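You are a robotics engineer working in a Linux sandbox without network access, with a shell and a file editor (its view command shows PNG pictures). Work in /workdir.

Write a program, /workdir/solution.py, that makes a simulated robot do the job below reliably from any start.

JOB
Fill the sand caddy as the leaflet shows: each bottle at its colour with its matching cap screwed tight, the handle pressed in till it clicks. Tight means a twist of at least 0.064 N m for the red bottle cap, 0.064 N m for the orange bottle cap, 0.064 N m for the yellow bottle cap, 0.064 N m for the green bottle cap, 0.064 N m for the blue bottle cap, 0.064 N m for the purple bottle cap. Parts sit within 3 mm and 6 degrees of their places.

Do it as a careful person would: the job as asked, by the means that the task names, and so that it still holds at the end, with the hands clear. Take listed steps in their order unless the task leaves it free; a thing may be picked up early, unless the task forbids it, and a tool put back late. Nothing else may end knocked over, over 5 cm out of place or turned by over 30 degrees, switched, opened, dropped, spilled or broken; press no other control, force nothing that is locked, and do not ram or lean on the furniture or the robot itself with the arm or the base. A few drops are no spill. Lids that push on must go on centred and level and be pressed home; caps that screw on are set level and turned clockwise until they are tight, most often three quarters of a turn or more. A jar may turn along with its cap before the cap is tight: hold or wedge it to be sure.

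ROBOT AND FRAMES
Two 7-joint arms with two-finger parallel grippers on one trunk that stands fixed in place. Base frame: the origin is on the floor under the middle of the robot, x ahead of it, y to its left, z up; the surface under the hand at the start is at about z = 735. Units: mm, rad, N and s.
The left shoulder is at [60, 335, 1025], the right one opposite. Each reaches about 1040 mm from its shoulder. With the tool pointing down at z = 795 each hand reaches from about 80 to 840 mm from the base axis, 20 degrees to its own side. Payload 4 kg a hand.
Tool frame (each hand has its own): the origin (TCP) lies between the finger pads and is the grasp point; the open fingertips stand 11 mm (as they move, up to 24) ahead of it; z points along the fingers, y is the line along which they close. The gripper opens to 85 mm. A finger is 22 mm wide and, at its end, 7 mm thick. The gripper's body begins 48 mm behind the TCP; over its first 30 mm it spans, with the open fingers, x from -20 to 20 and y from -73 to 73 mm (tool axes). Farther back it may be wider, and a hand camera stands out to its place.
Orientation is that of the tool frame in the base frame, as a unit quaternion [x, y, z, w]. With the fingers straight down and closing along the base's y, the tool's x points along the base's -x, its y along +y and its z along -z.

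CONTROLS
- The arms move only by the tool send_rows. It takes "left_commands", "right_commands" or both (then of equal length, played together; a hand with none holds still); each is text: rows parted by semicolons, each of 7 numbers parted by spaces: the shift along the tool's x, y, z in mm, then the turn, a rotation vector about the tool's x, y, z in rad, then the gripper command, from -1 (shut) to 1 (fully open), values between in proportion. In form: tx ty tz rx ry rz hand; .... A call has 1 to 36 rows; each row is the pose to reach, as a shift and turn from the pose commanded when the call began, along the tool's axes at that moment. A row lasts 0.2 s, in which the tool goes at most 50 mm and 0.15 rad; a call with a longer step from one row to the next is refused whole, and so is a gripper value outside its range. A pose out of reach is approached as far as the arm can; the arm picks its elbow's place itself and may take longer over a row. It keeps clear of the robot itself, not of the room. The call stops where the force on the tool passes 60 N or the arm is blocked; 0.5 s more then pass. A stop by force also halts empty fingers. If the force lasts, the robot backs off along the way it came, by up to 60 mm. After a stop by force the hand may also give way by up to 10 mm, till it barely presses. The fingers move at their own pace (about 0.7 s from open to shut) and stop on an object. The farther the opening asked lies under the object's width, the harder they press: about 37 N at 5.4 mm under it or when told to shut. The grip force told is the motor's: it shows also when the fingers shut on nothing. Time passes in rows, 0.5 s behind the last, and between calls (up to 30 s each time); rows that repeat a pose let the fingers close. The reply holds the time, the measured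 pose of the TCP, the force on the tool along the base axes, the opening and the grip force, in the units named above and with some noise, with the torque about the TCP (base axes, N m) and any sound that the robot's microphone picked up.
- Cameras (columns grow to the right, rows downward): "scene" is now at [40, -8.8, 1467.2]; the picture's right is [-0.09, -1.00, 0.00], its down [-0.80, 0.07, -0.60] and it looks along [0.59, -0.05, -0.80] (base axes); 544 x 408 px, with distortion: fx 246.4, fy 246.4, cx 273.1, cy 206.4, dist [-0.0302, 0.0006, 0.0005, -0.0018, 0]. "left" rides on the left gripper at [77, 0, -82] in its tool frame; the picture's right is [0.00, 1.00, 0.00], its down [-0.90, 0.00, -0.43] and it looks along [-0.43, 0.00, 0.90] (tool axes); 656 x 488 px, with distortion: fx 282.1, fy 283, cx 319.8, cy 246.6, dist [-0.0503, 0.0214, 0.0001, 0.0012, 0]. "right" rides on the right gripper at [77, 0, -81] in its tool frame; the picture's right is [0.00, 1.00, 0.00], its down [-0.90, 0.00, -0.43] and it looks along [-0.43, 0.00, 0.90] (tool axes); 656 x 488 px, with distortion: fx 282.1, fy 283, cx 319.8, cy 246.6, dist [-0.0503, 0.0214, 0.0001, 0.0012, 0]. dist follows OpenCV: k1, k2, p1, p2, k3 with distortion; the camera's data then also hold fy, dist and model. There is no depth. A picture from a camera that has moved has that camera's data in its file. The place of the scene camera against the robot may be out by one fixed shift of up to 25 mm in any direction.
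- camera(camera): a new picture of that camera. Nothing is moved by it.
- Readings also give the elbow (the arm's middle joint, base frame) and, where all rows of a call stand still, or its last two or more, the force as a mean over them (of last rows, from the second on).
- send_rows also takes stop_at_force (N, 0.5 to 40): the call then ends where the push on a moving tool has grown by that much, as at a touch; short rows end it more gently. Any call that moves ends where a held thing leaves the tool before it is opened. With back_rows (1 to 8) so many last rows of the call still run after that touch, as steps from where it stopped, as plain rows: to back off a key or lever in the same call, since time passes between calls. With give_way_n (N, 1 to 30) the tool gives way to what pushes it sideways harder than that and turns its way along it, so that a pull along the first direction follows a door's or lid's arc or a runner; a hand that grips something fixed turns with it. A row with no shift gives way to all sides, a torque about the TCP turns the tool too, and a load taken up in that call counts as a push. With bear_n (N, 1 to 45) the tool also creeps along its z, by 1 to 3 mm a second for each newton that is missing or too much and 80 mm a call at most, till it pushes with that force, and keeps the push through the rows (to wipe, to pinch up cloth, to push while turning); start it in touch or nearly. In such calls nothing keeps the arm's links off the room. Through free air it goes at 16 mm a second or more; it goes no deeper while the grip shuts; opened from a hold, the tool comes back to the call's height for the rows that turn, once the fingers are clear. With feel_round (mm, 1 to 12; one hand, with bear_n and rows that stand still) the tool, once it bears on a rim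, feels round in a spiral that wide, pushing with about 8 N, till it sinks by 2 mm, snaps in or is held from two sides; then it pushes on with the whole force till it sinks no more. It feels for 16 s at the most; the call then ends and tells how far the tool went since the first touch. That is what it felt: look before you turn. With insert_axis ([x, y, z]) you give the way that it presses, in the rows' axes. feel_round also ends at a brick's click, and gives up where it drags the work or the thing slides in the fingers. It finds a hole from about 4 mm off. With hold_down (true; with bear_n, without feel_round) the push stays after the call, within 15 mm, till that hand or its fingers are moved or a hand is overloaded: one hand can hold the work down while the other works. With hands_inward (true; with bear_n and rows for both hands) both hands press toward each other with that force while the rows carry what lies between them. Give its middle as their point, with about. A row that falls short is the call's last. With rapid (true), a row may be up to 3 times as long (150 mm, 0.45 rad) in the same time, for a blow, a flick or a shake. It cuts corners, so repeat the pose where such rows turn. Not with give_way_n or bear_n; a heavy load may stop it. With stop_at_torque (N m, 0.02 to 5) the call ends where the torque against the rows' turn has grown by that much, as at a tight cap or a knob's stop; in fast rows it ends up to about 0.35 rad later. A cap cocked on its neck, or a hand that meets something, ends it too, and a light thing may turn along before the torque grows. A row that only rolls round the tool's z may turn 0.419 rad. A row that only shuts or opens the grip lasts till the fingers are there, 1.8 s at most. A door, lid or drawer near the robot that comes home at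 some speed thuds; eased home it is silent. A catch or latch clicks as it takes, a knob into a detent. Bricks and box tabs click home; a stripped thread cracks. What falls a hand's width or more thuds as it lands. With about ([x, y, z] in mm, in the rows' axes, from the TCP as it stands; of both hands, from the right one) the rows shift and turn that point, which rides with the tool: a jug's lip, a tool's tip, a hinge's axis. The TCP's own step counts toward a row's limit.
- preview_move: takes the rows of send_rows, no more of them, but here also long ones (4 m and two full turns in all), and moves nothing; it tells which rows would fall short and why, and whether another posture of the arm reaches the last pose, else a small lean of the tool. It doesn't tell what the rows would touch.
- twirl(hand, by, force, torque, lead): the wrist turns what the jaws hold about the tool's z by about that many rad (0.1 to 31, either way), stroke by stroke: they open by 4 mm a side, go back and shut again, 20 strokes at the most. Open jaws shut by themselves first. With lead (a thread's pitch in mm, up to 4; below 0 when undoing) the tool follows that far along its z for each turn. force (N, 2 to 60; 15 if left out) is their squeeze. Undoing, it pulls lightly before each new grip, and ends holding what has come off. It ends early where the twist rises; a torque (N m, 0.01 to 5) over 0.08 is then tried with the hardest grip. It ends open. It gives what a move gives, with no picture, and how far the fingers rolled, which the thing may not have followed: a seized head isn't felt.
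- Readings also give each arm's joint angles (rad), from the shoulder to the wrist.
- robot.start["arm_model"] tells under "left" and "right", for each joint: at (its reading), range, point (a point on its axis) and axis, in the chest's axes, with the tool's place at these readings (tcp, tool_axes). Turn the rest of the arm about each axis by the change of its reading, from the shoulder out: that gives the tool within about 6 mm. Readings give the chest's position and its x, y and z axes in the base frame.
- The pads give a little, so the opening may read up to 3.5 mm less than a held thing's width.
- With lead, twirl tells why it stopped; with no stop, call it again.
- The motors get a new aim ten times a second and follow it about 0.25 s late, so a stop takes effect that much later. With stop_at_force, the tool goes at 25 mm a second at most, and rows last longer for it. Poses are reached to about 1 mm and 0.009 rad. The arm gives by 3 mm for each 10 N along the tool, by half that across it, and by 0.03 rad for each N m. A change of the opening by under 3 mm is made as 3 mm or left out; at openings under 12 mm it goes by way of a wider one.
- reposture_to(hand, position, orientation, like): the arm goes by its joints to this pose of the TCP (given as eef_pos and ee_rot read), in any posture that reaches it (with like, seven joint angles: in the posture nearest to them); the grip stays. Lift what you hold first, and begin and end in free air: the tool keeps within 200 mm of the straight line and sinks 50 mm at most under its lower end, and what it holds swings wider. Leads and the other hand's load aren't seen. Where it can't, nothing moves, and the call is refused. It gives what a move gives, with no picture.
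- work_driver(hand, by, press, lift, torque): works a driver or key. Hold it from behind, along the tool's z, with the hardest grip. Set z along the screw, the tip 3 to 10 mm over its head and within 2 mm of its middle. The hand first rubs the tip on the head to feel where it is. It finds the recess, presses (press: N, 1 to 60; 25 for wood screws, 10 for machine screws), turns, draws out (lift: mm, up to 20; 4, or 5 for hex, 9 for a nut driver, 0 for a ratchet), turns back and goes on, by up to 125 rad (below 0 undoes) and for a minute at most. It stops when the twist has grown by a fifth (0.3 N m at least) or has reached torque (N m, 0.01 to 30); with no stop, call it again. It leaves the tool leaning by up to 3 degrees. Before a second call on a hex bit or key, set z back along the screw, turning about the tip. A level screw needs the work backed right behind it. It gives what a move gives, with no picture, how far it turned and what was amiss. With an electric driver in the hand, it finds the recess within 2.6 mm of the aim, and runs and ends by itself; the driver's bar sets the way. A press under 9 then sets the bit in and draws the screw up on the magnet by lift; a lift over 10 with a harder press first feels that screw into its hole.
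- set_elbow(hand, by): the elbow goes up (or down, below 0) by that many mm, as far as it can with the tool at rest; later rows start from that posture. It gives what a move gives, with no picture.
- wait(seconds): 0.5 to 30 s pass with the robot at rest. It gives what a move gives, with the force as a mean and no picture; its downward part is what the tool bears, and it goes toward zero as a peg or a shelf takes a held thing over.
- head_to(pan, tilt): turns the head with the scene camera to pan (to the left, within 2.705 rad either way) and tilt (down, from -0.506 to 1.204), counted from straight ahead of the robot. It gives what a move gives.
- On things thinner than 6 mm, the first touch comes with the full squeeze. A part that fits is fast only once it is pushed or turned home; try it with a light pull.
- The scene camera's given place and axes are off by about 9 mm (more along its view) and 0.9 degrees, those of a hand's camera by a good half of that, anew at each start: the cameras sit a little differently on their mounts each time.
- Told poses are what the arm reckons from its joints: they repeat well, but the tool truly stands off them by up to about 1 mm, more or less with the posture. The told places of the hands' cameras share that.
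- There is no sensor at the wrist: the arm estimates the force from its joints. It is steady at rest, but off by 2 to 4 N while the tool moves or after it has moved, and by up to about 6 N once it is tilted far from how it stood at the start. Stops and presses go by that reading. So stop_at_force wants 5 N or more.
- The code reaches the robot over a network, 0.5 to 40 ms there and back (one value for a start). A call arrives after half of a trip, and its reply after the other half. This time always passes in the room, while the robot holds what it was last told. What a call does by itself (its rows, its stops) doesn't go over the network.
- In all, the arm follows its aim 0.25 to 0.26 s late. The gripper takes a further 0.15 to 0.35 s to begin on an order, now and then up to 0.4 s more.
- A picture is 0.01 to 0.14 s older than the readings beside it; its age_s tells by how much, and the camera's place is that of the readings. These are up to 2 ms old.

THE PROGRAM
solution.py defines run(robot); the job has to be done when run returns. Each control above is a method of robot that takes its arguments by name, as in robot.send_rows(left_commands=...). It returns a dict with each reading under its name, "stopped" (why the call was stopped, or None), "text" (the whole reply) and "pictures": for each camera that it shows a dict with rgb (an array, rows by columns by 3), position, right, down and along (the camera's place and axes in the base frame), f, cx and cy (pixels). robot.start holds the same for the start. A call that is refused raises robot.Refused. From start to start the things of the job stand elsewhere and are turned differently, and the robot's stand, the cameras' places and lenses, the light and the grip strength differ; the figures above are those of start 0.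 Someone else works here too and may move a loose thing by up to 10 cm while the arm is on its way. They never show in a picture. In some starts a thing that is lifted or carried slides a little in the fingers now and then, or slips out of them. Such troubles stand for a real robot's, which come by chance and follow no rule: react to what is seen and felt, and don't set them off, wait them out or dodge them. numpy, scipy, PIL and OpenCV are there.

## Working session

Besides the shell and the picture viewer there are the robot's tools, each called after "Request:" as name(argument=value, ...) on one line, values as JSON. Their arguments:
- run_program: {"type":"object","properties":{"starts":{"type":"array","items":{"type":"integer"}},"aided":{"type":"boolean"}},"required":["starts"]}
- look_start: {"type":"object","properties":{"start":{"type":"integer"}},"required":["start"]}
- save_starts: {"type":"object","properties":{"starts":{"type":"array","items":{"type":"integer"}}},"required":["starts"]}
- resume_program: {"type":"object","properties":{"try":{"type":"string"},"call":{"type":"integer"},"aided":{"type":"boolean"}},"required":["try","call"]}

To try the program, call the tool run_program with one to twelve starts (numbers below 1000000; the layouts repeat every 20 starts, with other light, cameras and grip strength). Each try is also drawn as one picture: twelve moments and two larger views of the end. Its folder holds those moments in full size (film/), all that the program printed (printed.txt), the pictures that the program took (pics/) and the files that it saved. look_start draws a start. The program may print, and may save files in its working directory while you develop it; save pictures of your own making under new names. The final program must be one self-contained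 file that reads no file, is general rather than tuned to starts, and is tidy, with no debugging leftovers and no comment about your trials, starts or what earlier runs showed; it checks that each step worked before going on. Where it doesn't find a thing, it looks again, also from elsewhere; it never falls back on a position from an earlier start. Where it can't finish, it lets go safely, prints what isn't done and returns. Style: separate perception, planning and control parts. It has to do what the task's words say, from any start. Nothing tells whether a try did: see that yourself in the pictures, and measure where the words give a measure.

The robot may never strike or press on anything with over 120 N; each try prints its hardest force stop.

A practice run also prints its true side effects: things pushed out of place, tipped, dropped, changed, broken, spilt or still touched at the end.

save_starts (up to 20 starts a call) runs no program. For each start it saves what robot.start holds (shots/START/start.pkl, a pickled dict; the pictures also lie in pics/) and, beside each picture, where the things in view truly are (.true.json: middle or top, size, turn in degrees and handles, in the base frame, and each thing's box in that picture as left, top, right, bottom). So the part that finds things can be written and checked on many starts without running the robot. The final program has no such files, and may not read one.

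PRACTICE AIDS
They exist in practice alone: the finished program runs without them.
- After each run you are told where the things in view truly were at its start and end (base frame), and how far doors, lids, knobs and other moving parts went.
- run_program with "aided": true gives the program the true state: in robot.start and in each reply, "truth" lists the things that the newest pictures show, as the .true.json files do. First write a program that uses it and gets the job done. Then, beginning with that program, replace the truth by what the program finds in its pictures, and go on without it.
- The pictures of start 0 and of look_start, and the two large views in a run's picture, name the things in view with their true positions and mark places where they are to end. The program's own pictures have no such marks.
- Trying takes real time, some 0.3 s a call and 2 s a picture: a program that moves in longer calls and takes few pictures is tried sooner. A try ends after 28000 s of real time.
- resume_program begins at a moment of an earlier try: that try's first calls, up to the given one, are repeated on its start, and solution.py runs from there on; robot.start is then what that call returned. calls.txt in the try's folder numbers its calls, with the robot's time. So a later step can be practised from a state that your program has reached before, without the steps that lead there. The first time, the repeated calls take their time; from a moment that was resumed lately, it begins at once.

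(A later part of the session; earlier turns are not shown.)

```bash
        scene, shoulder = self.scene, arm.kinematics.shoulder
        arm.camera.balance(views)
        if not any(scene.find_large(scene.caddy, [view]) for view in views[1::-1]):
            raise Setback("the caddy is not to be seen")
        if scene.leaflet.frame is None:
            scene.find_large(scene.leaflet, views)
        way = (scene.caddy.frame[:3, 3] - shoulder) * (1, 1, 0)
        middle = scene.caddy.frame[:3, 3] * (1, 1, 0) - unit(way) * 0.6 * max(0, np.linalg.norm(way) - 640)
        close = []
        for swivel, x, y, z in ((2.1, -40, 40, 905), (0.7, -10, -50, 935), (-0.7, -50, -30, 905), (-2.1, 0, 40, 920)):
            tool = plumb_tool(middle + (x, y * arm.sign, z), np.arctan2(way[1], way[0]) + swivel * arm.sign)
            while arm.kinematics.slack(tool) < 25:
                tool = pose(tool[:3, 3], rot(np.cross(unit(way), Z) * 0.03) @ tool[:3, :3])
            self.travel(arm, tool)
            close.append(arm.look())
        frames = [fit(scene.caddy.shape, scene.caddy.frame, [view], (20, 20, 0, 0, 0, 0.1), reaches=(18, 14, 10, 7, 5))
                  for view in close]
        for _ in range(3):
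            frames = [calibrate(arm.camera, close, scene.caddy.shape, frames)] * len(close)
        if min(evidence(scene.caddy.shape, frames[0], [view])[0] for view in close) < 0.62:
            arm.camera.mount = arm.camera.nominal.copy()
            raise Setback(f"the {arm.side} camera's views of the caddy disagree")
        scene.move_caddy(pose((*frames[0][:2, 3], TABLE_Z), frames[0][:3, :3]))
        for view in views:
            view.free = None

    def take_stock(self):
        """Calibrate both cameras and find the fixtures and the parts."""
        scene, views = self.scene, []

        def prepare(arm):
            seen = self.overview(arm)
            self.calibrate(arm, seen)
            views.extend(seen)

        for arm in self.arms:
            self.persist(f"get the bearings of the {arm.side} camera", functools.partial(prepare, arm), 3)
        for fixture in scene.fixtures:
            scene.find_large(fixture, views)
        for board, parts in ((scene.parts_board, scene.parts[6:]), (scene.bottle_board, scene.bottles)):
            if board.frame is not None:
                self.persist(f"look over the {board.name}", functools.partial(self.survey, board.frame[:3, 3], parts), 2)
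        for part in scene.parts:
            self.persist(f"find the {part.name}", functools.partial(self.locate, part), 2)

    def survey(self, spot, wanted, radius=130, floors=(TABLE_Z, TABLE_Z + BOARD)):
        """Look round a spot from several sides and bring the scene up to date; returns hints of lost parts."""
        spot = np.array([spot[0], spot[1], 770])
        arm = self.arms[int(spot[1] < 0)]
        away = np.arctan2(*(spot - arm.kinematics.shoulder)[1::-1])
        eyes = [spot + (out * np.cos(away + bearing), out * np.sin(away + bearing), up) * np.array(0.4 + radius / 220)
                for bearing, out, up in ((0, 40, 250), (1.3, 130, 225), (2.5, 150, 210), (-2.5, 150, 210), (-1.3, 130, 225))]
        views = self.look_from(arm, spot, radius, eyes)
        self.scene.refit_fixtures(views)
        return self.scene.update(views, spot, wanted, floors)

    def locate(self, part):
        """Find a lost part: where it was last, then wherever something like it showed, then all over the table."""
        if part.frame is not None:
            return
        scene = self.scene
        spots = [(self.last_seen[part], 100)] if part in self.last_seen else []
        spots += [(thing.frame[:3, 3], 130) for thing in (scene.bottle_board, scene.parts_board, scene.caddy)
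                  if thing.frame is not None]
        spots += [((x, y), 150) for x in (400, 720) for y in (-440, -150, 150, 440)]
        if part in self.last_seen:
            spots.sort(key=lambda entry: np.linalg.norm(np.subtract(entry[0][:2], self.last_seen[part][:2])))
        floors = (TABLE_Z, TABLE_Z + BOARD, TABLE_Z + CADDY_TOP)
        for spot, radius in spots:
            wanted = [other for other in scene.parts if other.frame is None]
            hints = [place for other, place in self.survey(spot, wanted, radius, floors) if other is part]
            if part.frame is None and hints:
                self.survey(hints[0], wanted, 50, floors)
            if part.frame is not None:
                return
        raise Setback(f"the {part.name} is not to be seen")

    def watch_caddy(self, arm, view):
        """Follow the caddy in a view; if it has been moved, find it again and break off the step."""
        if not self.scene.track_caddy(view, arm.load(view.tool)):
            spot = self.scene.caddy.frame[:3, 3]
            views = self.look_from(arm, spot, 180, [spot + (-90, side * 60, 370) for side in (-1, 1)])
            self.scene.find_large(self.scene.caddy, views)
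            raise Setback("the caddy was not where it had been")

    # ---- handling

    def slide_caddy(self):
        """Draw the caddy to where both arms reach all of it from straight above."""
        plan = self.planner.sliding()
        if plan is None:
            return
        stance, width, goal = plan
        arm, caddy = stance.arm, self.scene.caddy
        relative = inverse(caddy.frame) @ stance.tool
        self.park(self.planner.partner(arm))
        arm.opening = stance.opening
        self.travel(arm, shift(z=STANDOFF) @ stance.tool)
        self.watch_caddy(arm, arm.look())
        arm.go([shift(z=STANDOFF / 2) @ caddy.frame @ relative])
        try:
            if arm.feel(caddy.frame @ relative, 7) > 3:
                raise Setback("the fingers did not get a hold on the caddy")
            arm.grip(0)
            if arm.grips(width):
                arm.send(straight(arm.aim, goal @ relative, 10, 0.05), stop_at_force=20)
                moved = arm.measured() @ inverse(relative)
                self.scene.move_caddy(pose((*moved[:2, 3], TABLE_Z), rot(Z * heading(moved))))
        finally:
            arm.grip(stance.opening)
            arm.go([shift(z=STANDOFF) @ arm.aim])
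        self.watch_caddy(arm, arm.look())

    def close_on(self, arm, part, hold, tool):
        """From the standoff, feel down to a part and grip it."""
        arm.go([tool @ shift(z=-STANDOFF + 15)])
        short = arm.feel(tool, 6)
        if short > 3.5:
            arm.go([arm.aim @ shift(z=short - STANDOFF)])
            raise Setback(f"the fingers met something on the way to the {part.name}")
        if arm.reading["stopped"]:
            arm.go([arm.aim @ shift(z=-1.5)])
            hold = hold._replace(tool=hold.tool @ shift(z=-short - 1.5))
        opening = arm.opening
        arm.grip(0)
        if not arm.grips(hold.width):
            arm.grip(opening)
            arm.go([tool @ shift(z=-STANDOFF)])
            raise Setback(f"the fingers missed the {part.name}")
        arm.part, arm.hold = part, hold

    def pick(self, part):
        self.locate(part)
        self.last_seen[part] = part.frame[:3, 3]
        plan = self.planner.picking(part)
        if plan is None:
            part.frame = None
            raise Setback(f"no way to get at the {part.name}")
        stance, hold = plan
        arm, planned = stance.arm, part.frame
        self.park(self.planner.partner(arm))
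        arm.opening = stance.opening
        self.travel(arm, stance.tool @ shift(z=-STANDOFF))
        try:
            if not self.scene.track(part, [arm.look()]):
                raise Setback(f"the {part.name} was not where it had been")
            tool = part.frame @ inverse(planned) @ stance.tool
            if np.linalg.norm(tool[:3, 3] - stance.tool[:3, 3]) > 5:
                return
            self.close_on(arm, part, hold, tool)
        except Setback:
            part.frame = None
            raise
        self.scene.carried = part
        arm.send(straight(arm.aim, shift(z=30) @ arm.aim, 8))

    def watch_load(self, arm):
        """Take a picture and see how the held part sits between the fingers."""
        view = arm.look()
        held, _ = self.scene.in_hand(arm.part, inverse(arm.hold.tool), view)
        arm.hold = arm.hold._replace(tool=inverse(held))
        return view

    def hand_over(self, giver, relay):
        part, taker = giver.part, relay.stance.arm
        self.park(taker)
        self.travel(giver, relay.frame @ giver.hold.tool)
        frame = self.watch_load(giver).tool @ inverse(giver.hold.tool)
        taker.opening = relay.stance.opening
        self.travel(taker, frame @ relay.hold.tool @ shift(z=-STANDOFF))
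        frame = fit(part.shape, frame, [taker.look()], (1.5, 1.5, 1.5, 0.01, 0.01, 0.01), giver.body(giver.aim)[:1], (3, 2, 1.3, 1))
        self.close_on(taker, part, relay.hold, frame @ relay.hold.tool)
        giver.release(2 * round(giver.hold.width / 2 + 8))
        giver.go([giver.aim @ shift(z=-STANDOFF - 15)])
        self.park(giver)

    def let_go(self, arm, opening):
        """Open the hand and draw it back; the part is now where the hand had it."""
        part = arm.part
        part.move_to(arm.measured() @ inverse(arm.hold.tool))
        self.last_seen[part] = part.frame[:3, 3]
        self.scene.carried = None
        arm.release(opening)
        arm.send(straight(arm.aim, arm.aim @ shift(z=-STANDOFF), 12))

    def lay_down(self, arm):
        part = arm.part
        stance = self.planner.laying_down(arm, part, arm.hold)
        if stance is None:
            raise Setback(f"no room to lay the {part.name} down")
        self.travel(arm, shift(z=25) @ stance.tool)
        arm.feel(shift(z=-12) @ stance.tool, 6, 2)
        self.let_go(arm, stance.opening)
        part.frame = None

    def place_of(self, part):
        """Where a part belongs; for a cap, that goes by its bottle's neck."""
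        frame = self.scene.caddy.frame @ part.goal
        if isinstance(part, Cap):
            frame[:2, 3] = apply(part.bottle.frame, (0, 0, 70))[:2]
        return frame

    def line_up(self, arm, twin):
        """Look at the held part and its place; returns the tool's pose with the part at home."""
        part, view = arm.part, self.watch_load(arm)
        self.watch_caddy(arm, view)
        if isinstance(part, Cap):
            part.bottle.frame = fit(part.bottle.shape, part.bottle.frame, [view], (0.4, 0.4, 0, 0, 0, 0.02),
                                    self.scene.others(part.bottle) + arm.load(view.tool), (1.5, 1, 0.8))
        return self.place_of(part) @ twin @ arm.hold.tool

    def set_in(self, arm, stance):
        """Carry the held part over its place, line it up by eye and lower it till it is seated."""
        part, scene = arm.part, self.scene
        twin = inverse(scene.caddy.frame @ part.goal) @ stance.tool @ inverse(arm.hold.tool)
        tallest = max([apply(other.frame, other.shape.corners)[:, 2].max() for other in scene.contents() + [scene.caddy]])
        low = part.depth + 7
        high = max(low + 15, tallest + 15 - self.place_of(part)[2, 3])
        self.park(self.planner.partner(arm))
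        self.travel(arm, self.planner.rising(arm, stance.tool, stance.tool[2, 3] + high)[-1])
        home = self.line_up(arm, twin)
        arm.go(self.planner.rising(arm, shift(z=low) @ home, arm.aim[2, 3])[::-1])
        for _ in range(3):
            home = self.line_up(arm, twin)
            miss = np.linalg.norm((arm.measured() @ inverse(arm.hold.tool))[:2, 3] - self.place_of(part)[:2, 3])
            arm.go([shift(z=low - 3) @ home])
            if miss < 1.5:
                break
        arm.feel(shift(z=-5) @ home, 6, 2)
        if arm.measured()[2, 3] - home[2, 3] > 0.55 * part.depth and part is not scene.handle or \
                arm.measured()[2, 3] - home[2, 3] > part.depth - 3:
            arm.go([shift(z=low + 10) @ home])
            raise Setback(f"the {part.name} caught on the rim")
        self.let_go(arm, stance.opening)
        part.placed = True

    def inspect(self, arm, part, heights):
        """Look at a part in the caddy; returns its height over its place, starting from these guesses."""
        view = arm.look()
        self.watch_caddy(arm, view)
        place, scene = self.place_of(part), self.scene
        twin = min(part.twins, key=lambda twin: np.linalg.norm(place @ twin - part.frame))
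        frames = [fit(part.shape, shift(z=height) @ place @ twin, [view], (0.5, 0.5, 3, 0.02, 0.02, 0.03), scene.others(part),
                      (2.5, 1.5, 1, 0.8), place) for height in heights]
        rating, frame = max(((scene.rate(part, frame, [view])[0], frame) for frame in frames), key=lambda entry: entry[0])
        if rating < 0.25:
            part.placed, part.frame = False, None
            raise Setback(f"the {part.name} is not in its place")
        part.move_to(frame)
        return frame[2, 3] - place[2, 3]

    def reach_for(self, part, hold):
        """Bring the handier arm to the standoff over a part that is in the caddy."""
        stances = [self.planner.placing(arm, part, hold) for arm in self.arms]
        stance = min(filter(None, stances), default=None,
                     key=lambda stance: stance.cost + np.linalg.norm(stance.arm.aim[:3, 3] - stance.tool[:3, 3]) / 200)
        if stance is None:
            raise Setback(f"no way to get at the {part.name}")
        arm = stance.arm
        self.park(self.planner.partner(arm))
        if np.linalg.norm(arm.aim[:3, 3] + (0, 0, -STANDOFF) - stance.tool[:3, 3]) > 15 or lean_of(arm.aim) > 0.1:
            arm.opening = stance.opening
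            self.travel(arm, shift(z=STANDOFF) @ stance.tool)
        return arm

    def screw_on(self, cap):
        hold, travel = cap.holds[0], Cap.TIGHT - Cap.SET_ON
        arm = self.reach_for(cap, hold)
        height = self.inspect(arm, cap, (0, travel / 2, travel))
        tool = plumb_tool(self.place_of(cap)[:3, 3] + (0, 0, hold.tool[2, 3] + np.clip(height, travel, 0)), heading(arm.aim))
        arm.opening = 42
        arm.go([shift(z=25) @ tool])
        if arm.feel(tool, 6) > 3:
            arm.go([shift(z=STANDOFF) @ tool])
            raise Setback(f"the fingers met something on the way to the {cap.name}")
        rolled, tight = arm.twirl(20, force=10, lead=3, torque=0.09)
        arm.go([arm.aim @ shift(z=-STANDOFF)])
        height = self.inspect(arm, cap, (0, travel / 2, travel))
        if not tight or height > travel + 2:
            raise Setback(f"the {cap.name} is not tight yet")

    def press_home(self, handle):
        arm = self.reach_for(handle, handle.holds[2])
        height = self.inspect(arm, handle, (0, 5, 10, 15))
        top = apply(handle.frame, (0, 0, handle.shape.corners[:, 2].max()))
        arm.grip(0)
        tool = plumb_tool(top + (0, 0, tip_reach(0)), heading(arm.aim))
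        arm.go([shift(z=6) @ tool])
        arm.feel(shift(z=-height - 12) @ tool, 35, 1)
        clicked = "click" in arm.reading["text"].lower()
        arm.opening = 60
        arm.go([shift(z=STANDOFF - 30) @ tool])
        if self.inspect(arm, handle, (0, 5)) > 2 and not clicked:
            raise Setback("the handle has not clicked home")

    # ---- the whole job

    def holder(self):
        return next((arm for arm in self.arms if arm.part), None)

    def install(self, part):
        """Take a part from wherever it is now to being finished in its place."""
        for _ in range(8):
            arm = self.holder()
            if arm:
                _, step = self.planner.carrying_on(arm, part, arm.hold)
                if isinstance(step, Stance):
                    self.set_in(arm, step)
                    if not isinstance(part, Cap) and part is not self.scene.handle:
                        self.inspect(arm, part, (0,))
                elif isinstance(step, Relay):
                    self.hand_over(arm, step)
                else:
                    self.lay_down(arm)
            elif not part.placed:
                if not self.planner.caddy_in_reach(self.scene.caddy.frame):
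                    self.slide_caddy()
                self.pick(part)
            else:
                if isinstance(part, Cap):
                    self.screw_on(part)
                elif part is self.scene.handle:
                    self.press_home(part)
                return
        raise Setback(f"the {part.name} has been taken up too often")

    def recover(self):
        """After a setback: note a part that has left a hand, and get that hand clear."""
        for arm in self.arms:
            if arm.part and not arm.grips(arm.hold.width):
                part, opening = arm.part, arm.hold.width + 12
                self.last_seen[part] = arm.measured()[:3, 3]
                arm.release(opening)
                if not self.holder():
                    part.frame = self.scene.carried = None
                arm.send(straight(arm.aim, self.planner.rising(arm, arm.aim, arm.aim[2, 3] + 50)[-1], 15))

    def persist(self, aim, step, tries):
        """Do a step, trying it again after each setback."""
        for _ in range(tries):
            try:
                return step()
            except (Setback, self.robot.Refused) as setback:
                print(f"Trying to {aim}: {setback}.")
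                self.recover()
        raise Setback(f"could not {aim}")

    def withdraw(self):
        """Lay down what is still held, and take both hands out of the way."""
        if self.holder():
            self.persist("lay down what is held", lambda: self.holder() and self.lay_down(self.holder()), 2)
        for arm in sorted(self.arms, key=lambda arm: arm.aim[2, 3]):
            self.persist(f"park the {arm.side} arm", functools.partial(self.park, arm), 2)

    def run(self):
        try:
            try:
                self.take_stock()
                for part in self.order:
                    self.persist(f"put in the {part.name}", functools.partial(self.install, part), 10)
                    self.done.append(part)
            finally:
                self.withdraw()
        except Setback as setback:
            print(f"Gave up: {setback}.")
        missing = [part.name for part in self.order if part not in self.done]
        print(f"Not done: {', '.join(missing)}." if missing else "The caddy is filled.")


def run(robot):
    Job(robot).run()
E
cat > build.sh <<'E'
#!/bin/bash
# build.sh [devfile]  -> solution.py
cd /workdir; cat src/[a-y]_*.py > solution.py; for f in "$@"; do cat $f >> solution.py; done; python -m py_compile solution.py && wc -l solution.py
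E
chmod +x build.sh; sed -i "s#src/\[a-z\]_\*.py#src/[a-y]_*.py#" dev2.py
cat > t3.py <<'E'
exec(open('dev2.py').read())
import sys
FIX={**pickle.load(open('FIX0.pkl','rb')),**pickle.load(open('FIX1.pkl','rb'))}
class R: pass
R.start=pickle.load(open('shots/0/start.pkl','rb'))
def setup(run):
    job=Job(R); s=job.scene; W=FIX[run]; T=truth(run)
    s.caddy.frame=W['caddy']; s.leaflet.frame=W['leaf']; s.parts_board.frame=W['b2']; s.bottle_board.frame=W['b1']
    for b,c in zip(s.bottles,s.caps): b.frame=W[b.colour+' sand bottle']; c.move_to(tpose(T[b.colour+' bottle cap']))
    for t,n in zip(s.tools+[s.handle],('teal sand brush','pink sand spoon','white sand funnel','handle')): t.move_to(W[n])
    if run=='010_start29': s.parts_board.frame=W['b2']@turn(Z,np.pi)
    return job
if __name__=='__main__':
  job=setup(RUNS[0])
  if sys.argv[1]=='0':
    for p in (job.scene.bottles[0],job.scene.caps[0],*job.scene.tools,job.scene.handle):
        o=Obstacles([(p.shape,np.eye(4))],-1e9)
        print(p.name,[(i,round(np.degrees(lean_of(h.tool))),round(g,1)) for i,h in enumerate(p.holds) for g in [o.gap(hand_shape(round(h.width)+2),h.tool)] if g<0.3])
  for run in RUNS[int(sys.argv[1])::2]:
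    job=setup(run); s=job.scene; pl=job.planner; t0=time.time(); out=[]
    if not pl.caddy_in_reach(s.caddy.frame):
        r=pl.sliding(); out.append('slide %s %s->%s'%(r[0].arm.side[0],s.caddy.frame[:2,3],r[2][:2,3]) if r else 'NOSLIDE')
        if r: s.move_caddy(r[2])
    for p in job.order:
        t1=time.time(); r=pl.picking(p)
        if r is None: out.append(p.name+' NONE')
        else:
            st,h=r; c,step=pl.carrying_on(st.arm,p,h)
            if st.cost+c>0.6 or time.time()-t1>3: out.append('%s %s h%d lean%d o%d %.1f+%.1f %s %.0fs'%(p.name,st.arm.side[0],[i for i,g in enumerate(p.holds) if g is h][0],np.degrees(lean_of(st.tool)),st.opening,st.cost,c,type(step).__name__[0],time.time()-t1))
        p.frame=s.caddy.frame@p.goal@shift(z=-6*isinstance(p,Cap)); p.placed=True
    print(run,'%.0fs'%(time.time()-t0),' | '.join(out),flush=True)
E
export OMP_NUM_THREADS=1 OPENBLAS_NUM_THREADS=1; timeout 550 python t3.py 0 > o0 2>&1 & timeout 550 python t3.py 1 > o1 2>&1; wait; cat o0 o1
```

```text
red bottle []
red cap []
brush []
spoon [(18, 45, np.float64(-1.0)), (19, 45, np.float64(-0.6)), (20, 60, np.float64(-0.2))]
funnel [(27, 60, np.float64(-0.8)), (28, 60, np.float64(-0.4))]
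handle [(68, 45, np.float64(-2.0)), (69, 45, np.float64(-2.4)), (70, 105, np.float64(0.1)), (72, 75, np.float64(-1.1)), (73, 75, np.float64(-0.4)), (75, 105, np.float64(0.1)), (80, 90, np.float64(-1.0)), (82, 90, np.float64(0.1)), (85, 90, np.float64(-1.2)), (88, 90, np.float64(-1.2)), (89, 90, np.float64(-1.0)), (91, 90, np.float64(0.1))]
009_start1 5s slide r [715. -48.]->[515. -28.] | red bottle l h4 lean9 o52 0.3+0.3 S 0s | spoon r h19 lean44 o24 1.4+5.0 N 0s | handle r h5 lean1 o72 0.5+1.1 R 1s
009_start17 4s slide l [640.  17.]->[520.  17.] | funnel r h15 lean17 o58 0.5+1.1 R 1s
010_start20 4s handle r h5 lean1 o72 0.5+1.0 R 0s
010_start23 3s slide r [ 646. -117.]->[486. -77.] | red bottle l h4 lean8 o52 0.5+0.3 S 0s | green bottle l h4 lean9 o52 0.5+0.3 S 0s | brush r h2 lean10 o24 0.6+0.2 S 0s | spoon r h5 lean19 o24 0.8+0.5 S 0s | handle r h12 lean14 o72 0.6+0.4 S 0s
010_start26 6s slide l [648.  36.]->[528.  16.] | handle r h50 lean1 o26 0.6+1.1 R 3s
010_start29 3s slide l [611.  38.]->[531.  18.] | yellow cap NONE
010_start32 3s slide r [584. -20.]->[524. -20.] | handle r h17 lean1 o72 0.3+1.0 R 0s
010_start35 5s slide r [564. -69.]->[504. -69.] | yellow bottle l h23 lean0 o52 0.2+1.1 R 2s | orange cap NONE
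009_start14 7s slide r [ 576. -138.]->[ 436. -118.] | green bottle r h15 lean5 o52 0.3+1.3 R 4s
009_start19 5s funnel r h18 lean1 o58 0.4+1.2 R 2s | handle r h5 lean2 o72 0.5+1.1 R 0s
010_start22 4s slide r [595. -27.]->[535.  -7.] | green bottle l h26 lean0 o52 0.3+1.1 R 1s
010_start25 4s slide l [600.  31.]->[520.  31.] | blue bottle l h23 lean3 o52 0.3+1.1 R 2s
010_start28 4s slide r [605. -33.]->[525. -13.] | handle r h5 lean1 o72 0.5+1.0 R 0s
010_start31 4s slide r [ 715. -134.]->[495. -74.] | brush r h2 lean9 o24 0.6+0.2 S 0s | spoon r h1 lean20 o24 0.8+0.5 S 0s | handle r h12 lean15 o72 0.6+0.4 S 0s
010_start33 6s blue bottle l h23 lean0 o52 0.3+1.1 R 1s | handle r h5 lean0 o72 0.6+1.1 R 1s
010_start38 3s slide r [673. -79.]->[533. -19.] | brush r h2 lean9 o24 0.6+0.2 S 0s | spoon r h19 lean44 o24 1.3+5.0 N 0s | handle r h12 lean14 o72 0.6+0.4 S 0s
```

```bash
cd /workdir; ls; cat build.sh; wc -l src/*.py
```

```text
COL.pkl
FIX.pkl
FIX0.pkl
FIX1.pkl
M0.pkl
MO.pkl
TR.pkl
build.sh
dev0.py
dev1.py
dev2.py
e1.py
lib0.py
lib1.py
mont.py
o0
o1
pics
runs
shots
solution.py
src
start0
t1.py
t2.py
t3.py
v
#!/bin/bash
# build.sh [devfile]  -> solution.py
cd /workdir; cat src/[a-y]_*.py > solution.py; for f in "$@"; do cat $f >> solution.py; done; python -m py_compile solution.py && wc -l solution.py
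  217 src/a_geom.py
  107 src/b_parts.py
   89 src/b_things.py
  209 src/c_view.py
  170 src/d_find.py
  147 src/e_scene.py
   61 src/f_kin.py
  294 src/g_plan.py
   98 src/h_arm.py
  429 src/i_job.py
   57 src/kin.py
 1878 total
```

```bash
cd /workdir; cat src/a_geom.py src/b_parts.py src/b_things.py
```

```text
import collections
import functools
import itertools

import cv2
import numpy as np
from scipy.optimize import least_squares, linear_sum_assignment
from scipy.spatial import ConvexHull
from scipy.spatial.transform import Rotation

# ======================================================================
# Geometry. Poses are 4x4 matrices; lengths are mm, angles rad.
# ======================================================================

X, Y, Z = np.eye(3)


def pose(position=(0, 0, 0), rotation=None):
    result = np.eye(4)
    result[:3, 3] = position
    if rotation is not None:
        result[:3, :3] = rotation
    return result


def rot(vector):
    return cv2.Rodrigues(np.asarray(vector, float))[0]


def rotvec(matrix):
    return Rotation.from_matrix(matrix[:3, :3]).as_rotvec()


def shift(x=0.0, y=0.0, z=0.0):
    return pose((x, y, z))


def turn(axis, angle):
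    return pose(rotation=rot(np.asarray(axis, float) * angle))


def inverse(frame):
    return pose(-frame[:3, :3].T @ frame[:3, 3], frame[:3, :3].T)


def apply(frame, points):
    return np.asarray(points, float) @ frame[:3, :3].T + frame[:3, 3]


def unit(vectors):
    vectors = np.asarray(vectors, float)
    return vectors / np.maximum(np.linalg.norm(vectors, axis=-1, keepdims=True), 1e-9)


def heading(frame):
    return float(np.arctan2(frame[1, 0], frame[0, 0]))


def wrap(angle, period=2 * np.pi):
    return (angle + period / 2) % period - period / 2


def tilt(frame):
    """How far a frame's z leans from the plumb line, whichever way up it is."""
    return float(np.arccos(min(1.0, abs(frame[2, 2]))))


def angle_between(a, b):
    return float(np.arccos(np.clip(unit(a) @ unit(b), -1, 1)))


def swing(a, b):
    """The smallest rotation that takes direction a to direction b."""
    axis = np.cross(unit(a), unit(b))
    if np.linalg.norm(axis) < 1e-9:
        axis = np.cross(a, X if abs(unit(a)[0]) < 0.9 else Y)
    return rot(unit(axis) * angle_between(a, b))


def blend(a, b, share):
    return pose(a[:3, 3] + share * (b[:3, 3] - a[:3, 3]),
                a[:3, :3] @ rot(share * rotvec(inverse(a) @ b)))


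def block(xs, ys, zs, bevel=0.0):
    """Corner points of a box between the given bounds, its edges rounded by bevel."""
    low, high = np.array([xs, ys, zs], float).T
    signs = np.array(list(itertools.product((-1, 1), repeat=3)))
    corners = (low + high) / 2 + signs * ((high - low) / 2 - bevel)
    if not bevel:
        return corners
    ways = unit([w for w in itertools.product((0, 1), repeat=3) if any(w)])
    return (corners[:, None] + bevel * signs[:, None] * ways).reshape(-1, 3)


def ring(radius, z=0.0, x=0.0, y=0.0, count=24):
    angles = np.arange(count) * 2 * np.pi / count
    radius = radius * (1 + (np.pi / count) ** 2 / 3)
    return np.c_[x + radius * np.cos(angles), y + radius * np.sin(angles), np.full(count, z)]


def lathe(*profile, count=24):
    """Points of a solid of revolution about z, from (radius, height) pairs."""
    return np.vstack([ring(radius, z, count=count) for radius, z in profile])


def rectangle(x, y, half_x, half_y, z):
    return np.array([[x + a * half_x, y + b * half_y, z] for a, b in ((-1, -1), (1, -1), (1, 1), (-1, 1))])


def along_line(a, b, spacing):
    count = max(1, int(round(np.linalg.norm(b - a) / spacing)))
    return a + ((np.arange(count) + 0.5) / count)[:, None] * (b - a)


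class Solid:
    """A convex piece of a thing: its bounding planes and points spread over its edges and faces."""

    def __init__(self, points, colour=None, spacing=3.0, crease=0.9):
        hull = ConvexHull(points)
        self.colour = colour
        self.corners = hull.points[hull.vertices]
        _, first = np.unique(hull.equations.round(4), axis=0, return_index=True)
        self.planes = hull.equations[first]
        self.low, self.high = self.corners.min(0), self.corners.max(0)
        edges, faces = [], []
        for i, (triangle, neighbours) in enumerate(zip(hull.simplices, hull.neighbors)):
            normal = hull.equations[i, :3]
            for k, j in enumerate(neighbours):
                bend = angle_between(normal, hull.equations[j, :3])
                if j > i and bend > 1e-3:
                    a, b = hull.points[np.delete(triangle, k)]
                    spots = along_line(a, b, spacing)
                    rest = [*unit(b - a), *normal, *hull.equations[j, :3], bend > crease,
                            np.linalg.norm(b - a) / len(spots)]
                    edges += [[*spot, *rest] for spot in spots]
            a, b, c = hull.points[triangle]
            faces.append([*a, *b, *c, *normal, np.linalg.norm(np.cross(b - a, c - a)) / 2])
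        self.edges = np.array(edges)
        faces = np.array(faces)
        area = np.cumsum(faces[:, 12])
        index = np.arange(max(12, int(area[-1] / (2.5 * spacing ** 2)))) + 0.5
        chosen = faces[np.searchsorted(area, index / len(index) * area[-1])]
        u, v = np.sqrt(index * 0.7548777 % 1)[:, None], (index * 0.5698403 % 1)[:, None]
        self.skin = (1 - u) * chosen[:, 0:3] + u * (1 - v) * chosen[:, 3:6] + u * v * chosen[:, 6:9]
        self.skin_normals = chosen[:, 9:12]

    def distance(self, points):
        """Distance of points from the piece, below zero inside it; too small near its corners."""
        return (points @ self.planes[:, :3].T + self.planes[:, 3]).max(-1)

    def hides(self, eye, points, margin):
        """Which sight lines from eye to the points pass through the piece, grown by margin."""
        start = self.planes[:, :3] @ eye + self.planes[:, 3] - margin
        rate = (points - eye) @ self.planes[:, :3].T
        cut = -start / np.where(np.abs(rate) < 1e-9, 1e-9, rate)
        enter = np.where(rate < 0, cut, 0).max(1)
        leave = np.where(rate >= 0, cut, 1).min(1)
        return enter < leave


def mark(outline, normal=Z, spacing=3.0):
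    """Edge points along a closed outline that is drawn on, or cut into, a face."""
    rows = []
    for a, b in zip(outline, np.roll(outline, -1, axis=0)):
        spots = along_line(a, b, spacing)
        rest = [*unit(b - a), *normal, *normal, True, np.linalg.norm(b - a) / len(spots)]
        rows += [[*spot, *rest] for spot in spots]
    return np.array(rows)


class Shape:
    """A rigid thing's form: convex solids, with marks and coloured patches on them."""

    def __init__(self, solids, marks=(), patches=()):
        self.solids = solids
        self.edges = np.vstack([solid.edges for solid in solids] + list(marks))
        self.corners = np.vstack([solid.corners for solid in solids])
        self.centre = (self.corners.max(0) + self.corners.min(0)) / 2
        self.radius = np.linalg.norm(self.corners - self.centre, axis=1).max()
        self.hull = np.vstack([solid.skin for solid in solids] + [solid.edges[::3, 0:3] for solid in solids])
        self.core = np.vstack([solid.skin - 2.5 * solid.skin_normals for solid in solids])
        self.paint = {}
        faces = [(solid.colour, solid.skin, solid.skin_normals) for solid in solids if solid.colour]
        for colour, points, normals in faces + [(colour, points, points * 0 + Z) for colour, points in patches]:
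            bare = np.c_[points, normals][self.distance(points + 0.5 * normals) > 0]
            self.paint[colour] = np.vstack([self.paint.get(colour, np.zeros((0, 6))), bare])

    def distance(self, points):
        return np.min([solid.distance(points) for solid in self.solids], axis=0)

    def hides(self, eye, points, margin):
        return np.any([solid.hides(eye, points, margin) for solid in self.solids], axis=0)

    def resting(self, rotation):
        """The pose in which the shape, so turned, touches the plane z = 0."""
        return shift(z=-apply(rotation, self.corners)[:, 2].min()) @ rotation

    def outline(self, eye):
        """Points, directions and lengths of the edges that show from eye, in the thing's frame."""
        sight = unit(eye - self.edges[:, 0:3])
        first = (sight * self.edges[:, 6:9]).sum(1)
        second = (sight * self.edges[:, 9:12]).sum(1)
        shown = (first * second < 0) | ((self.edges[:, 12] > 0) & (np.minimum(first, second) > 0.12))
        edges = self.edges[shown]
        edges = edges[~self.hides(eye, edges[:, 0:3] + 0.3 * sight[shown], -0.05)]
        return edges[:, 0:3], edges[:, 3:6], edges[:, 13]


def overlap(shape, frame, others):
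    """The share of a shape's body that lies inside other things."""
    inside = np.zeros(len(shape.core), bool)
    for other, place in others:
        relative = inverse(place) @ frame
        if np.linalg.norm(apply(relative, shape.centre) - other.centre) < shape.radius + other.radius:
            inside |= other.distance(apply(relative, shape.core)) < 0
    return inside.mean()


# ======================================================================
# The parts of the kit and the hand. Each thing's origin is the middle of its foot.
# ======================================================================

TABLE_Z = 735.0
BOARD = 9.0
CADDY_TOP = 28.0
POCKETS = {"red": (-66, 52), "orange": (0, 52), "yellow": (66, 52),
           "green": (-66, -52), "blue": (0, -52), "purple": (66, -52)}


def caddy_shape():
    marks = [mark(ring(6.1, CADDY_TOP, -66, count=12)), mark(rectangle(0, 0, 8.6, 8.6, CADDY_TOP)),
             mark(ring(4.9, CADDY_TOP, 52, count=12)), mark(ring(4.9, CADDY_TOP, 86, count=12))]
    marks += [mark(rectangle(x, y, 19, 19, CADDY_TOP), spacing=5) for x, y in POCKETS.values()]
    tabs = [(colour, along_line(*rectangle(x, 76 * np.sign(y), 14, 0, CADDY_TOP)[:2], 7)) for colour, (x, y) in POCKETS.items()]
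    strips = [("wood", along_line(*rectangle(0, y, 90, 0, CADDY_TOP)[:2], 30)) for y in (-21, 21)]
    return Shape([Solid(block((-100, 100), (-81, 81), (0, CADDY_TOP)), None, 5)], marks, tabs + strips)


def bottle_shape():
    shoulder = np.maximum(block((-17, 17), (-17, 17), (48, 59.5), 3.8), (-17, -17, 52))
    return Shape([Solid(block((-16.2, 16.2), (-16.2, 16.2), (0, 52)), "sand"), Solid(shoulder, "white"),
                  Solid(lathe((10.6, 59.5), (10.6, 75.5)), "white")], [mark(ring(9.4, 75.5))])


def cap_shape(colour):
    return Shape([Solid(lathe((14.3, 0), (14.3, 18)), colour)], [mark(ring(12, 0), -Z)])


def funnel_shape():
    return Shape([Solid(lathe((4, 0), (4, 31), count=12), "white"),
                  Solid(lathe((5, 30), (20, 50), (20, 64)), "white")], [mark(ring(18, 64))])


def spoon_shape():
    bowl = lathe((3, 73), (7, 77), (9, 86), (7.5, 96), (0.5, 101), count=8) * (1, 0.3, 1)
    return Shape([Solid(lathe((3, 0), (3, 75), count=12), "pink"), Solid(bowl, "pink")])


def brush_shape():
    return Shape([Solid(lathe((3, 0), (3, 70), count=12), "teal"),
                  Solid(lathe((3.4, 70), (3.4, 84), count=12)),
                  Solid(lathe((3.4, 84), (5.3, 94), (5, 104), count=12), "black")])


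def handle_shape():
    return Shape([Solid(block((-7, 7), (-7, 7), (0, 19)), "wood"),
                  Solid(block((-9.6, 9.6), (-9.6, 9.6), (18.6, 107)), "wood"),
                  Solid(block((-27.3, 27.3), (-9.2, 9.2), (106.3, 123.2), 2.7), "wood")])


def bottle_board_shape():
    return Shape([Solid(block((-115, 115), (-85, 85), (0, BOARD)), "wood", 8)])


def parts_board_shape():
    """The board for the small parts, with the rack along its back."""
    top = BOARD + 25
    marks = [mark(ring(5.4, top, 75, 75, count=12)), mark(rectangle(75, -72, 8.3, 8.3, top))]
    return Shape([Solid(block((-115, 115), (-100, 100), (0, BOARD)), "wood", 8),
                  Solid(block((60, 90), (-95, 95), (BOARD, top)), "wood", 6)], marks)


def leaflet_shape():
    """The leaflet leans back; its foot is its front edge. Its panels and its plan of the caddy serve as marks."""
    sheet = shift(z=4) @ turn(Y, -np.pi / 3)
    lines = [rectangle(95.5, 0, 87.5, 201, 0), rectangle(95.5, 0, 87.5, 67, 0), rectangle(95.5, 0, 0.01, 201, 0),
             rectangle(45, -134, 34, 42, 0)]
    patches = [("wood", [(x, y, 0) for x in (31, 59) for y in range(-170, -95, 12)]),
               ("white", [(x, y, 0) for x in (31, 59) for y in (-190, -78, 85, 185)])]
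    return Shape([Solid(apply(sheet, block((0, 320), (-210.6, 210.6), (-3, 0))), None, 12)],
                 [mark(apply(sheet, line), sheet[:3, 2], 12) for line in lines],
                 [(colour, apply(sheet, points)) for colour, points in patches])


def tip_reach(opening):
    """How far the fingertips stand ahead of the TCP."""
    return float(np.sqrt(57.5 ** 2 - (opening / 2 - 5.7) ** 2)) - 33.0


def finger_parts(opening):
    """Corner points of the pads, the links and the palm at an opening, in the tool's frame."""
    y, tip = opening / 2, tip_reach(opening)
    crank = 0.8 * (1 - opening / 85)
    knuckle = (30.6 + 31.5 * np.cos(crank) + 4.1 * np.sin(crank), -83.5 + 31.5 * np.sin(crank) - 4.1 * np.cos(crank))

    def bar(half_width, radius, *joints):
        return [(x, a + radius * np.cos(t), b + radius * np.sin(t))
                for x in (-half_width, half_width) for a, b in joints for t in np.arange(8) * np.pi / 4]

    inner, outer = (y + 7.5, tip - 44.5), (y + 25.5, tip - 51)
    pad = [(x, y + a, tip + b) for x in (-11, 11) for a, b in ((0, 0), (7, 0), (12, -20), (14, -38), (0, -38))]
    parts = [pad, bar(13.5, 6, inner, outer), bar(19.5, 6.5, inner, (13.2, -77.5)),
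             bar(13.5, 6.5, outer, knuckle, (30.6, -83.5))]
    palm = np.vstack([block((-30, 30), (-38, 38), (-100, -66)), lathe((38, -100), (38, -78), count=12)])
    return [np.array(part) * (1, side, 1) for part in parts for side in (1, -1)] + [palm]


@functools.lru_cache(None)
def hand_shape(opening):
    """The gripper with its camera and the wrist behind it, for a whole number of mm of opening."""
    bulk = [lathe((46, -100), (46, -300), count=12), block((30, 95), (-18, 18), (-105, -68)),
            block((30, 80), (-47, 47), (-175, -130))]
    return Shape([Solid(part, spacing=4) for part in finger_parts(opening)] + [Solid(part, spacing=8) for part in bulk])


# A way to hold a thing: the tool's pose in the thing's frame, the width between the pads, and how poor a choice it is.
Hold = collections.namedtuple("Hold", "tool width cost")


def holds(point, width, depth, leans, cost=0.0, closing=Y, coming=-Z):
    """Holds on a point that lies depth ahead of the TCP, with the tool leaning about its closing line by degrees."""
    axes = np.array([np.cross(closing, coming), closing, coming]).T
    return [Hold(pose(point, axes) @ turn(Y, np.radians(lean)) @ shift(z=-depth), width, cost)
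            for lean in sorted({*leans, *(-lean for lean in leans)})]


def any_heading(rotation):
    return [(turn(Z, (k - 0.5) * np.pi / 2) @ rotation, np.pi / 2) for k in range(4)]


class Thing:
    """A thing on the table: what is known of it beforehand, and where it is thought to be.

    rests are the ways it can lie, each with the range of headings to try; it looks and serves the same after
    each of `turns` equal turns about its z. goal is its pose in the caddy, reached by going down by depth.
    """

    def __init__(self, name, shape, rests, turns=1, ways=(), goal=None, depth=0.0):
        self.name, self.shape, self.rests, self.holds = name, shape, rests, ways
        self.twins = [turn(Z, 2 * np.pi * k / turns) for k in range(turns)]
        self.goal, self.depth = goal, depth
        self.frame = None
        self.placed = False

    def move_to(self, frame):
        """Take a new pose; a round thing is rolled so that its y lies level."""
        if len(self.twins) > 4:
            level = np.cross(Z, frame[:3, 2]) if tilt(frame) > 0.3 else Y
            local = level @ frame[:3, :3]
            frame = frame @ turn(Z, np.arctan2(-local[0], local[1]))
        self.frame = frame


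class Bottle(Thing):
    def __init__(self, colour, shape):
        ways = (holds((0, 0, 46), 34, 16, (0, 10, 20, 30)) + holds((0, 0, 44), 34, 10, (40, 50, 60), 0.1) +
                holds((0, 0, 34), 34, 12, (60, 75, 90, 105), 0.1) + holds((0, 0, 19), 34, 14, (75, 90, 105, 120), 0.1))
        super().__init__(f"{colour} bottle", shape, [(np.eye(4), np.pi / 2)] + any_heading(turn(X, np.pi / 2)), 4, ways,
                         shift(*POCKETS[colour], 7), 21)
        self.colour = colour
        self.votes = None


class Cap(Thing):
    SET_ON, TIGHT = 67.4, 61.3

    def __init__(self, bottle):
        ways = (holds((0, 0, 9), 28.6, 18, (0,)) + holds((0, 0, 9), 28.6, 15, (12, 25, 40), 0.1) +
                holds((0, 0, 9), 28.6, 18, (90, 140, 155, 180), 0.1))
        rests = [(np.eye(4), 0), (turn(Y, np.pi), 0), (turn(Y, np.pi / 2), np.pi)]
        super().__init__(f"{bottle.colour} cap", cap_shape(bottle.colour), rests, 24, ways,
                         bottle.goal @ shift(z=self.SET_ON), 8)
        self.bottle = bottle


def stick(name, shape, turns, x, height, width):
    """The brush or the spoon, held by its rod just under its head."""
    ways = (holds((0, 0, height), width, 8, (0, 10, 20, 30)) + holds((0, 0, height - 8), 6, 20, (45, 60, 75, 90), 0.3) +
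            holds((0, 0, height - 12), 6, 20, (45, 60, 75, 90), 0.4, X) + holds((0, 0, 28), 6, 21, (75, 90, 105), 0.2) +
            holds((0, 0, 28), 6, 21, (75, 90, 105), 0.2, X))
    return Thing(name, shape, [(np.eye(4), np.pi * (turns == 2))] + any_heading(turn(X, np.pi / 2)), turns, ways,
                 shift(x, 0, 7), 21)


def funnel():
    ways = (holds((0, 0, 57), 40, 13, (0, 10, 20, 30)) + holds((0, 0, 57), 40, 14, (45, 60, 75, 90, 105), 0.1) +
            holds((0, 0, 53), 40, 14, (60, 75, 90), 0.15) + holds((0, 0, 18), 8, 20, (60, 75, 90, 120, 150), 0.6) +
            holds((0, 0, 57), 40, 16, (150, 180), 0.3))
    rests = [(np.eye(4), 0), (turn(Y, np.pi), 0)] + any_heading(turn(Y, 1.1)) + any_heading(turn(Y, 1.4))
    return Thing("funnel", funnel_shape(), rests, 24, ways, shift(-66, 0, 7), 21)


def handle():
    ways = holds((0, 0, 114), 18.5, 11, (0, 12, 25)) + holds((0, 0, 114), 54.6, 14, (0, 15, 30, 45, 60, 75, 90), 0.3, X)
    for height in (32, 46, 60, 74, 88):
        ways += holds((0, 0, height), 19.2, 19, (60, 75, 90, 105, 120), abs(height - 68) / 120, X)
    ways += holds((0, 0, 85), 19.2, 15, (45,), 0.3, X) + holds((0, 0, 7), 14, 19, (75, 90, 105), 0.8, X)
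    ways += holds((0, 0, 50), 19.2, 14, (150, 180), 0.3)
    for closing, coming in itertools.product((Z, -Z), (Y, -Y)):
        ways += holds((22, 0, 114.7), 17, 18, (0, 15), 0.9, closing, coming)
    rests = [(np.eye(4), np.pi), (turn(X, np.pi), np.pi)] + any_heading(turn(X, np.pi / 2))
    return Thing("handle", handle_shape(), rests, 2, ways, shift(0, 0, CADDY_TOP - 18.6), 18.6)
```

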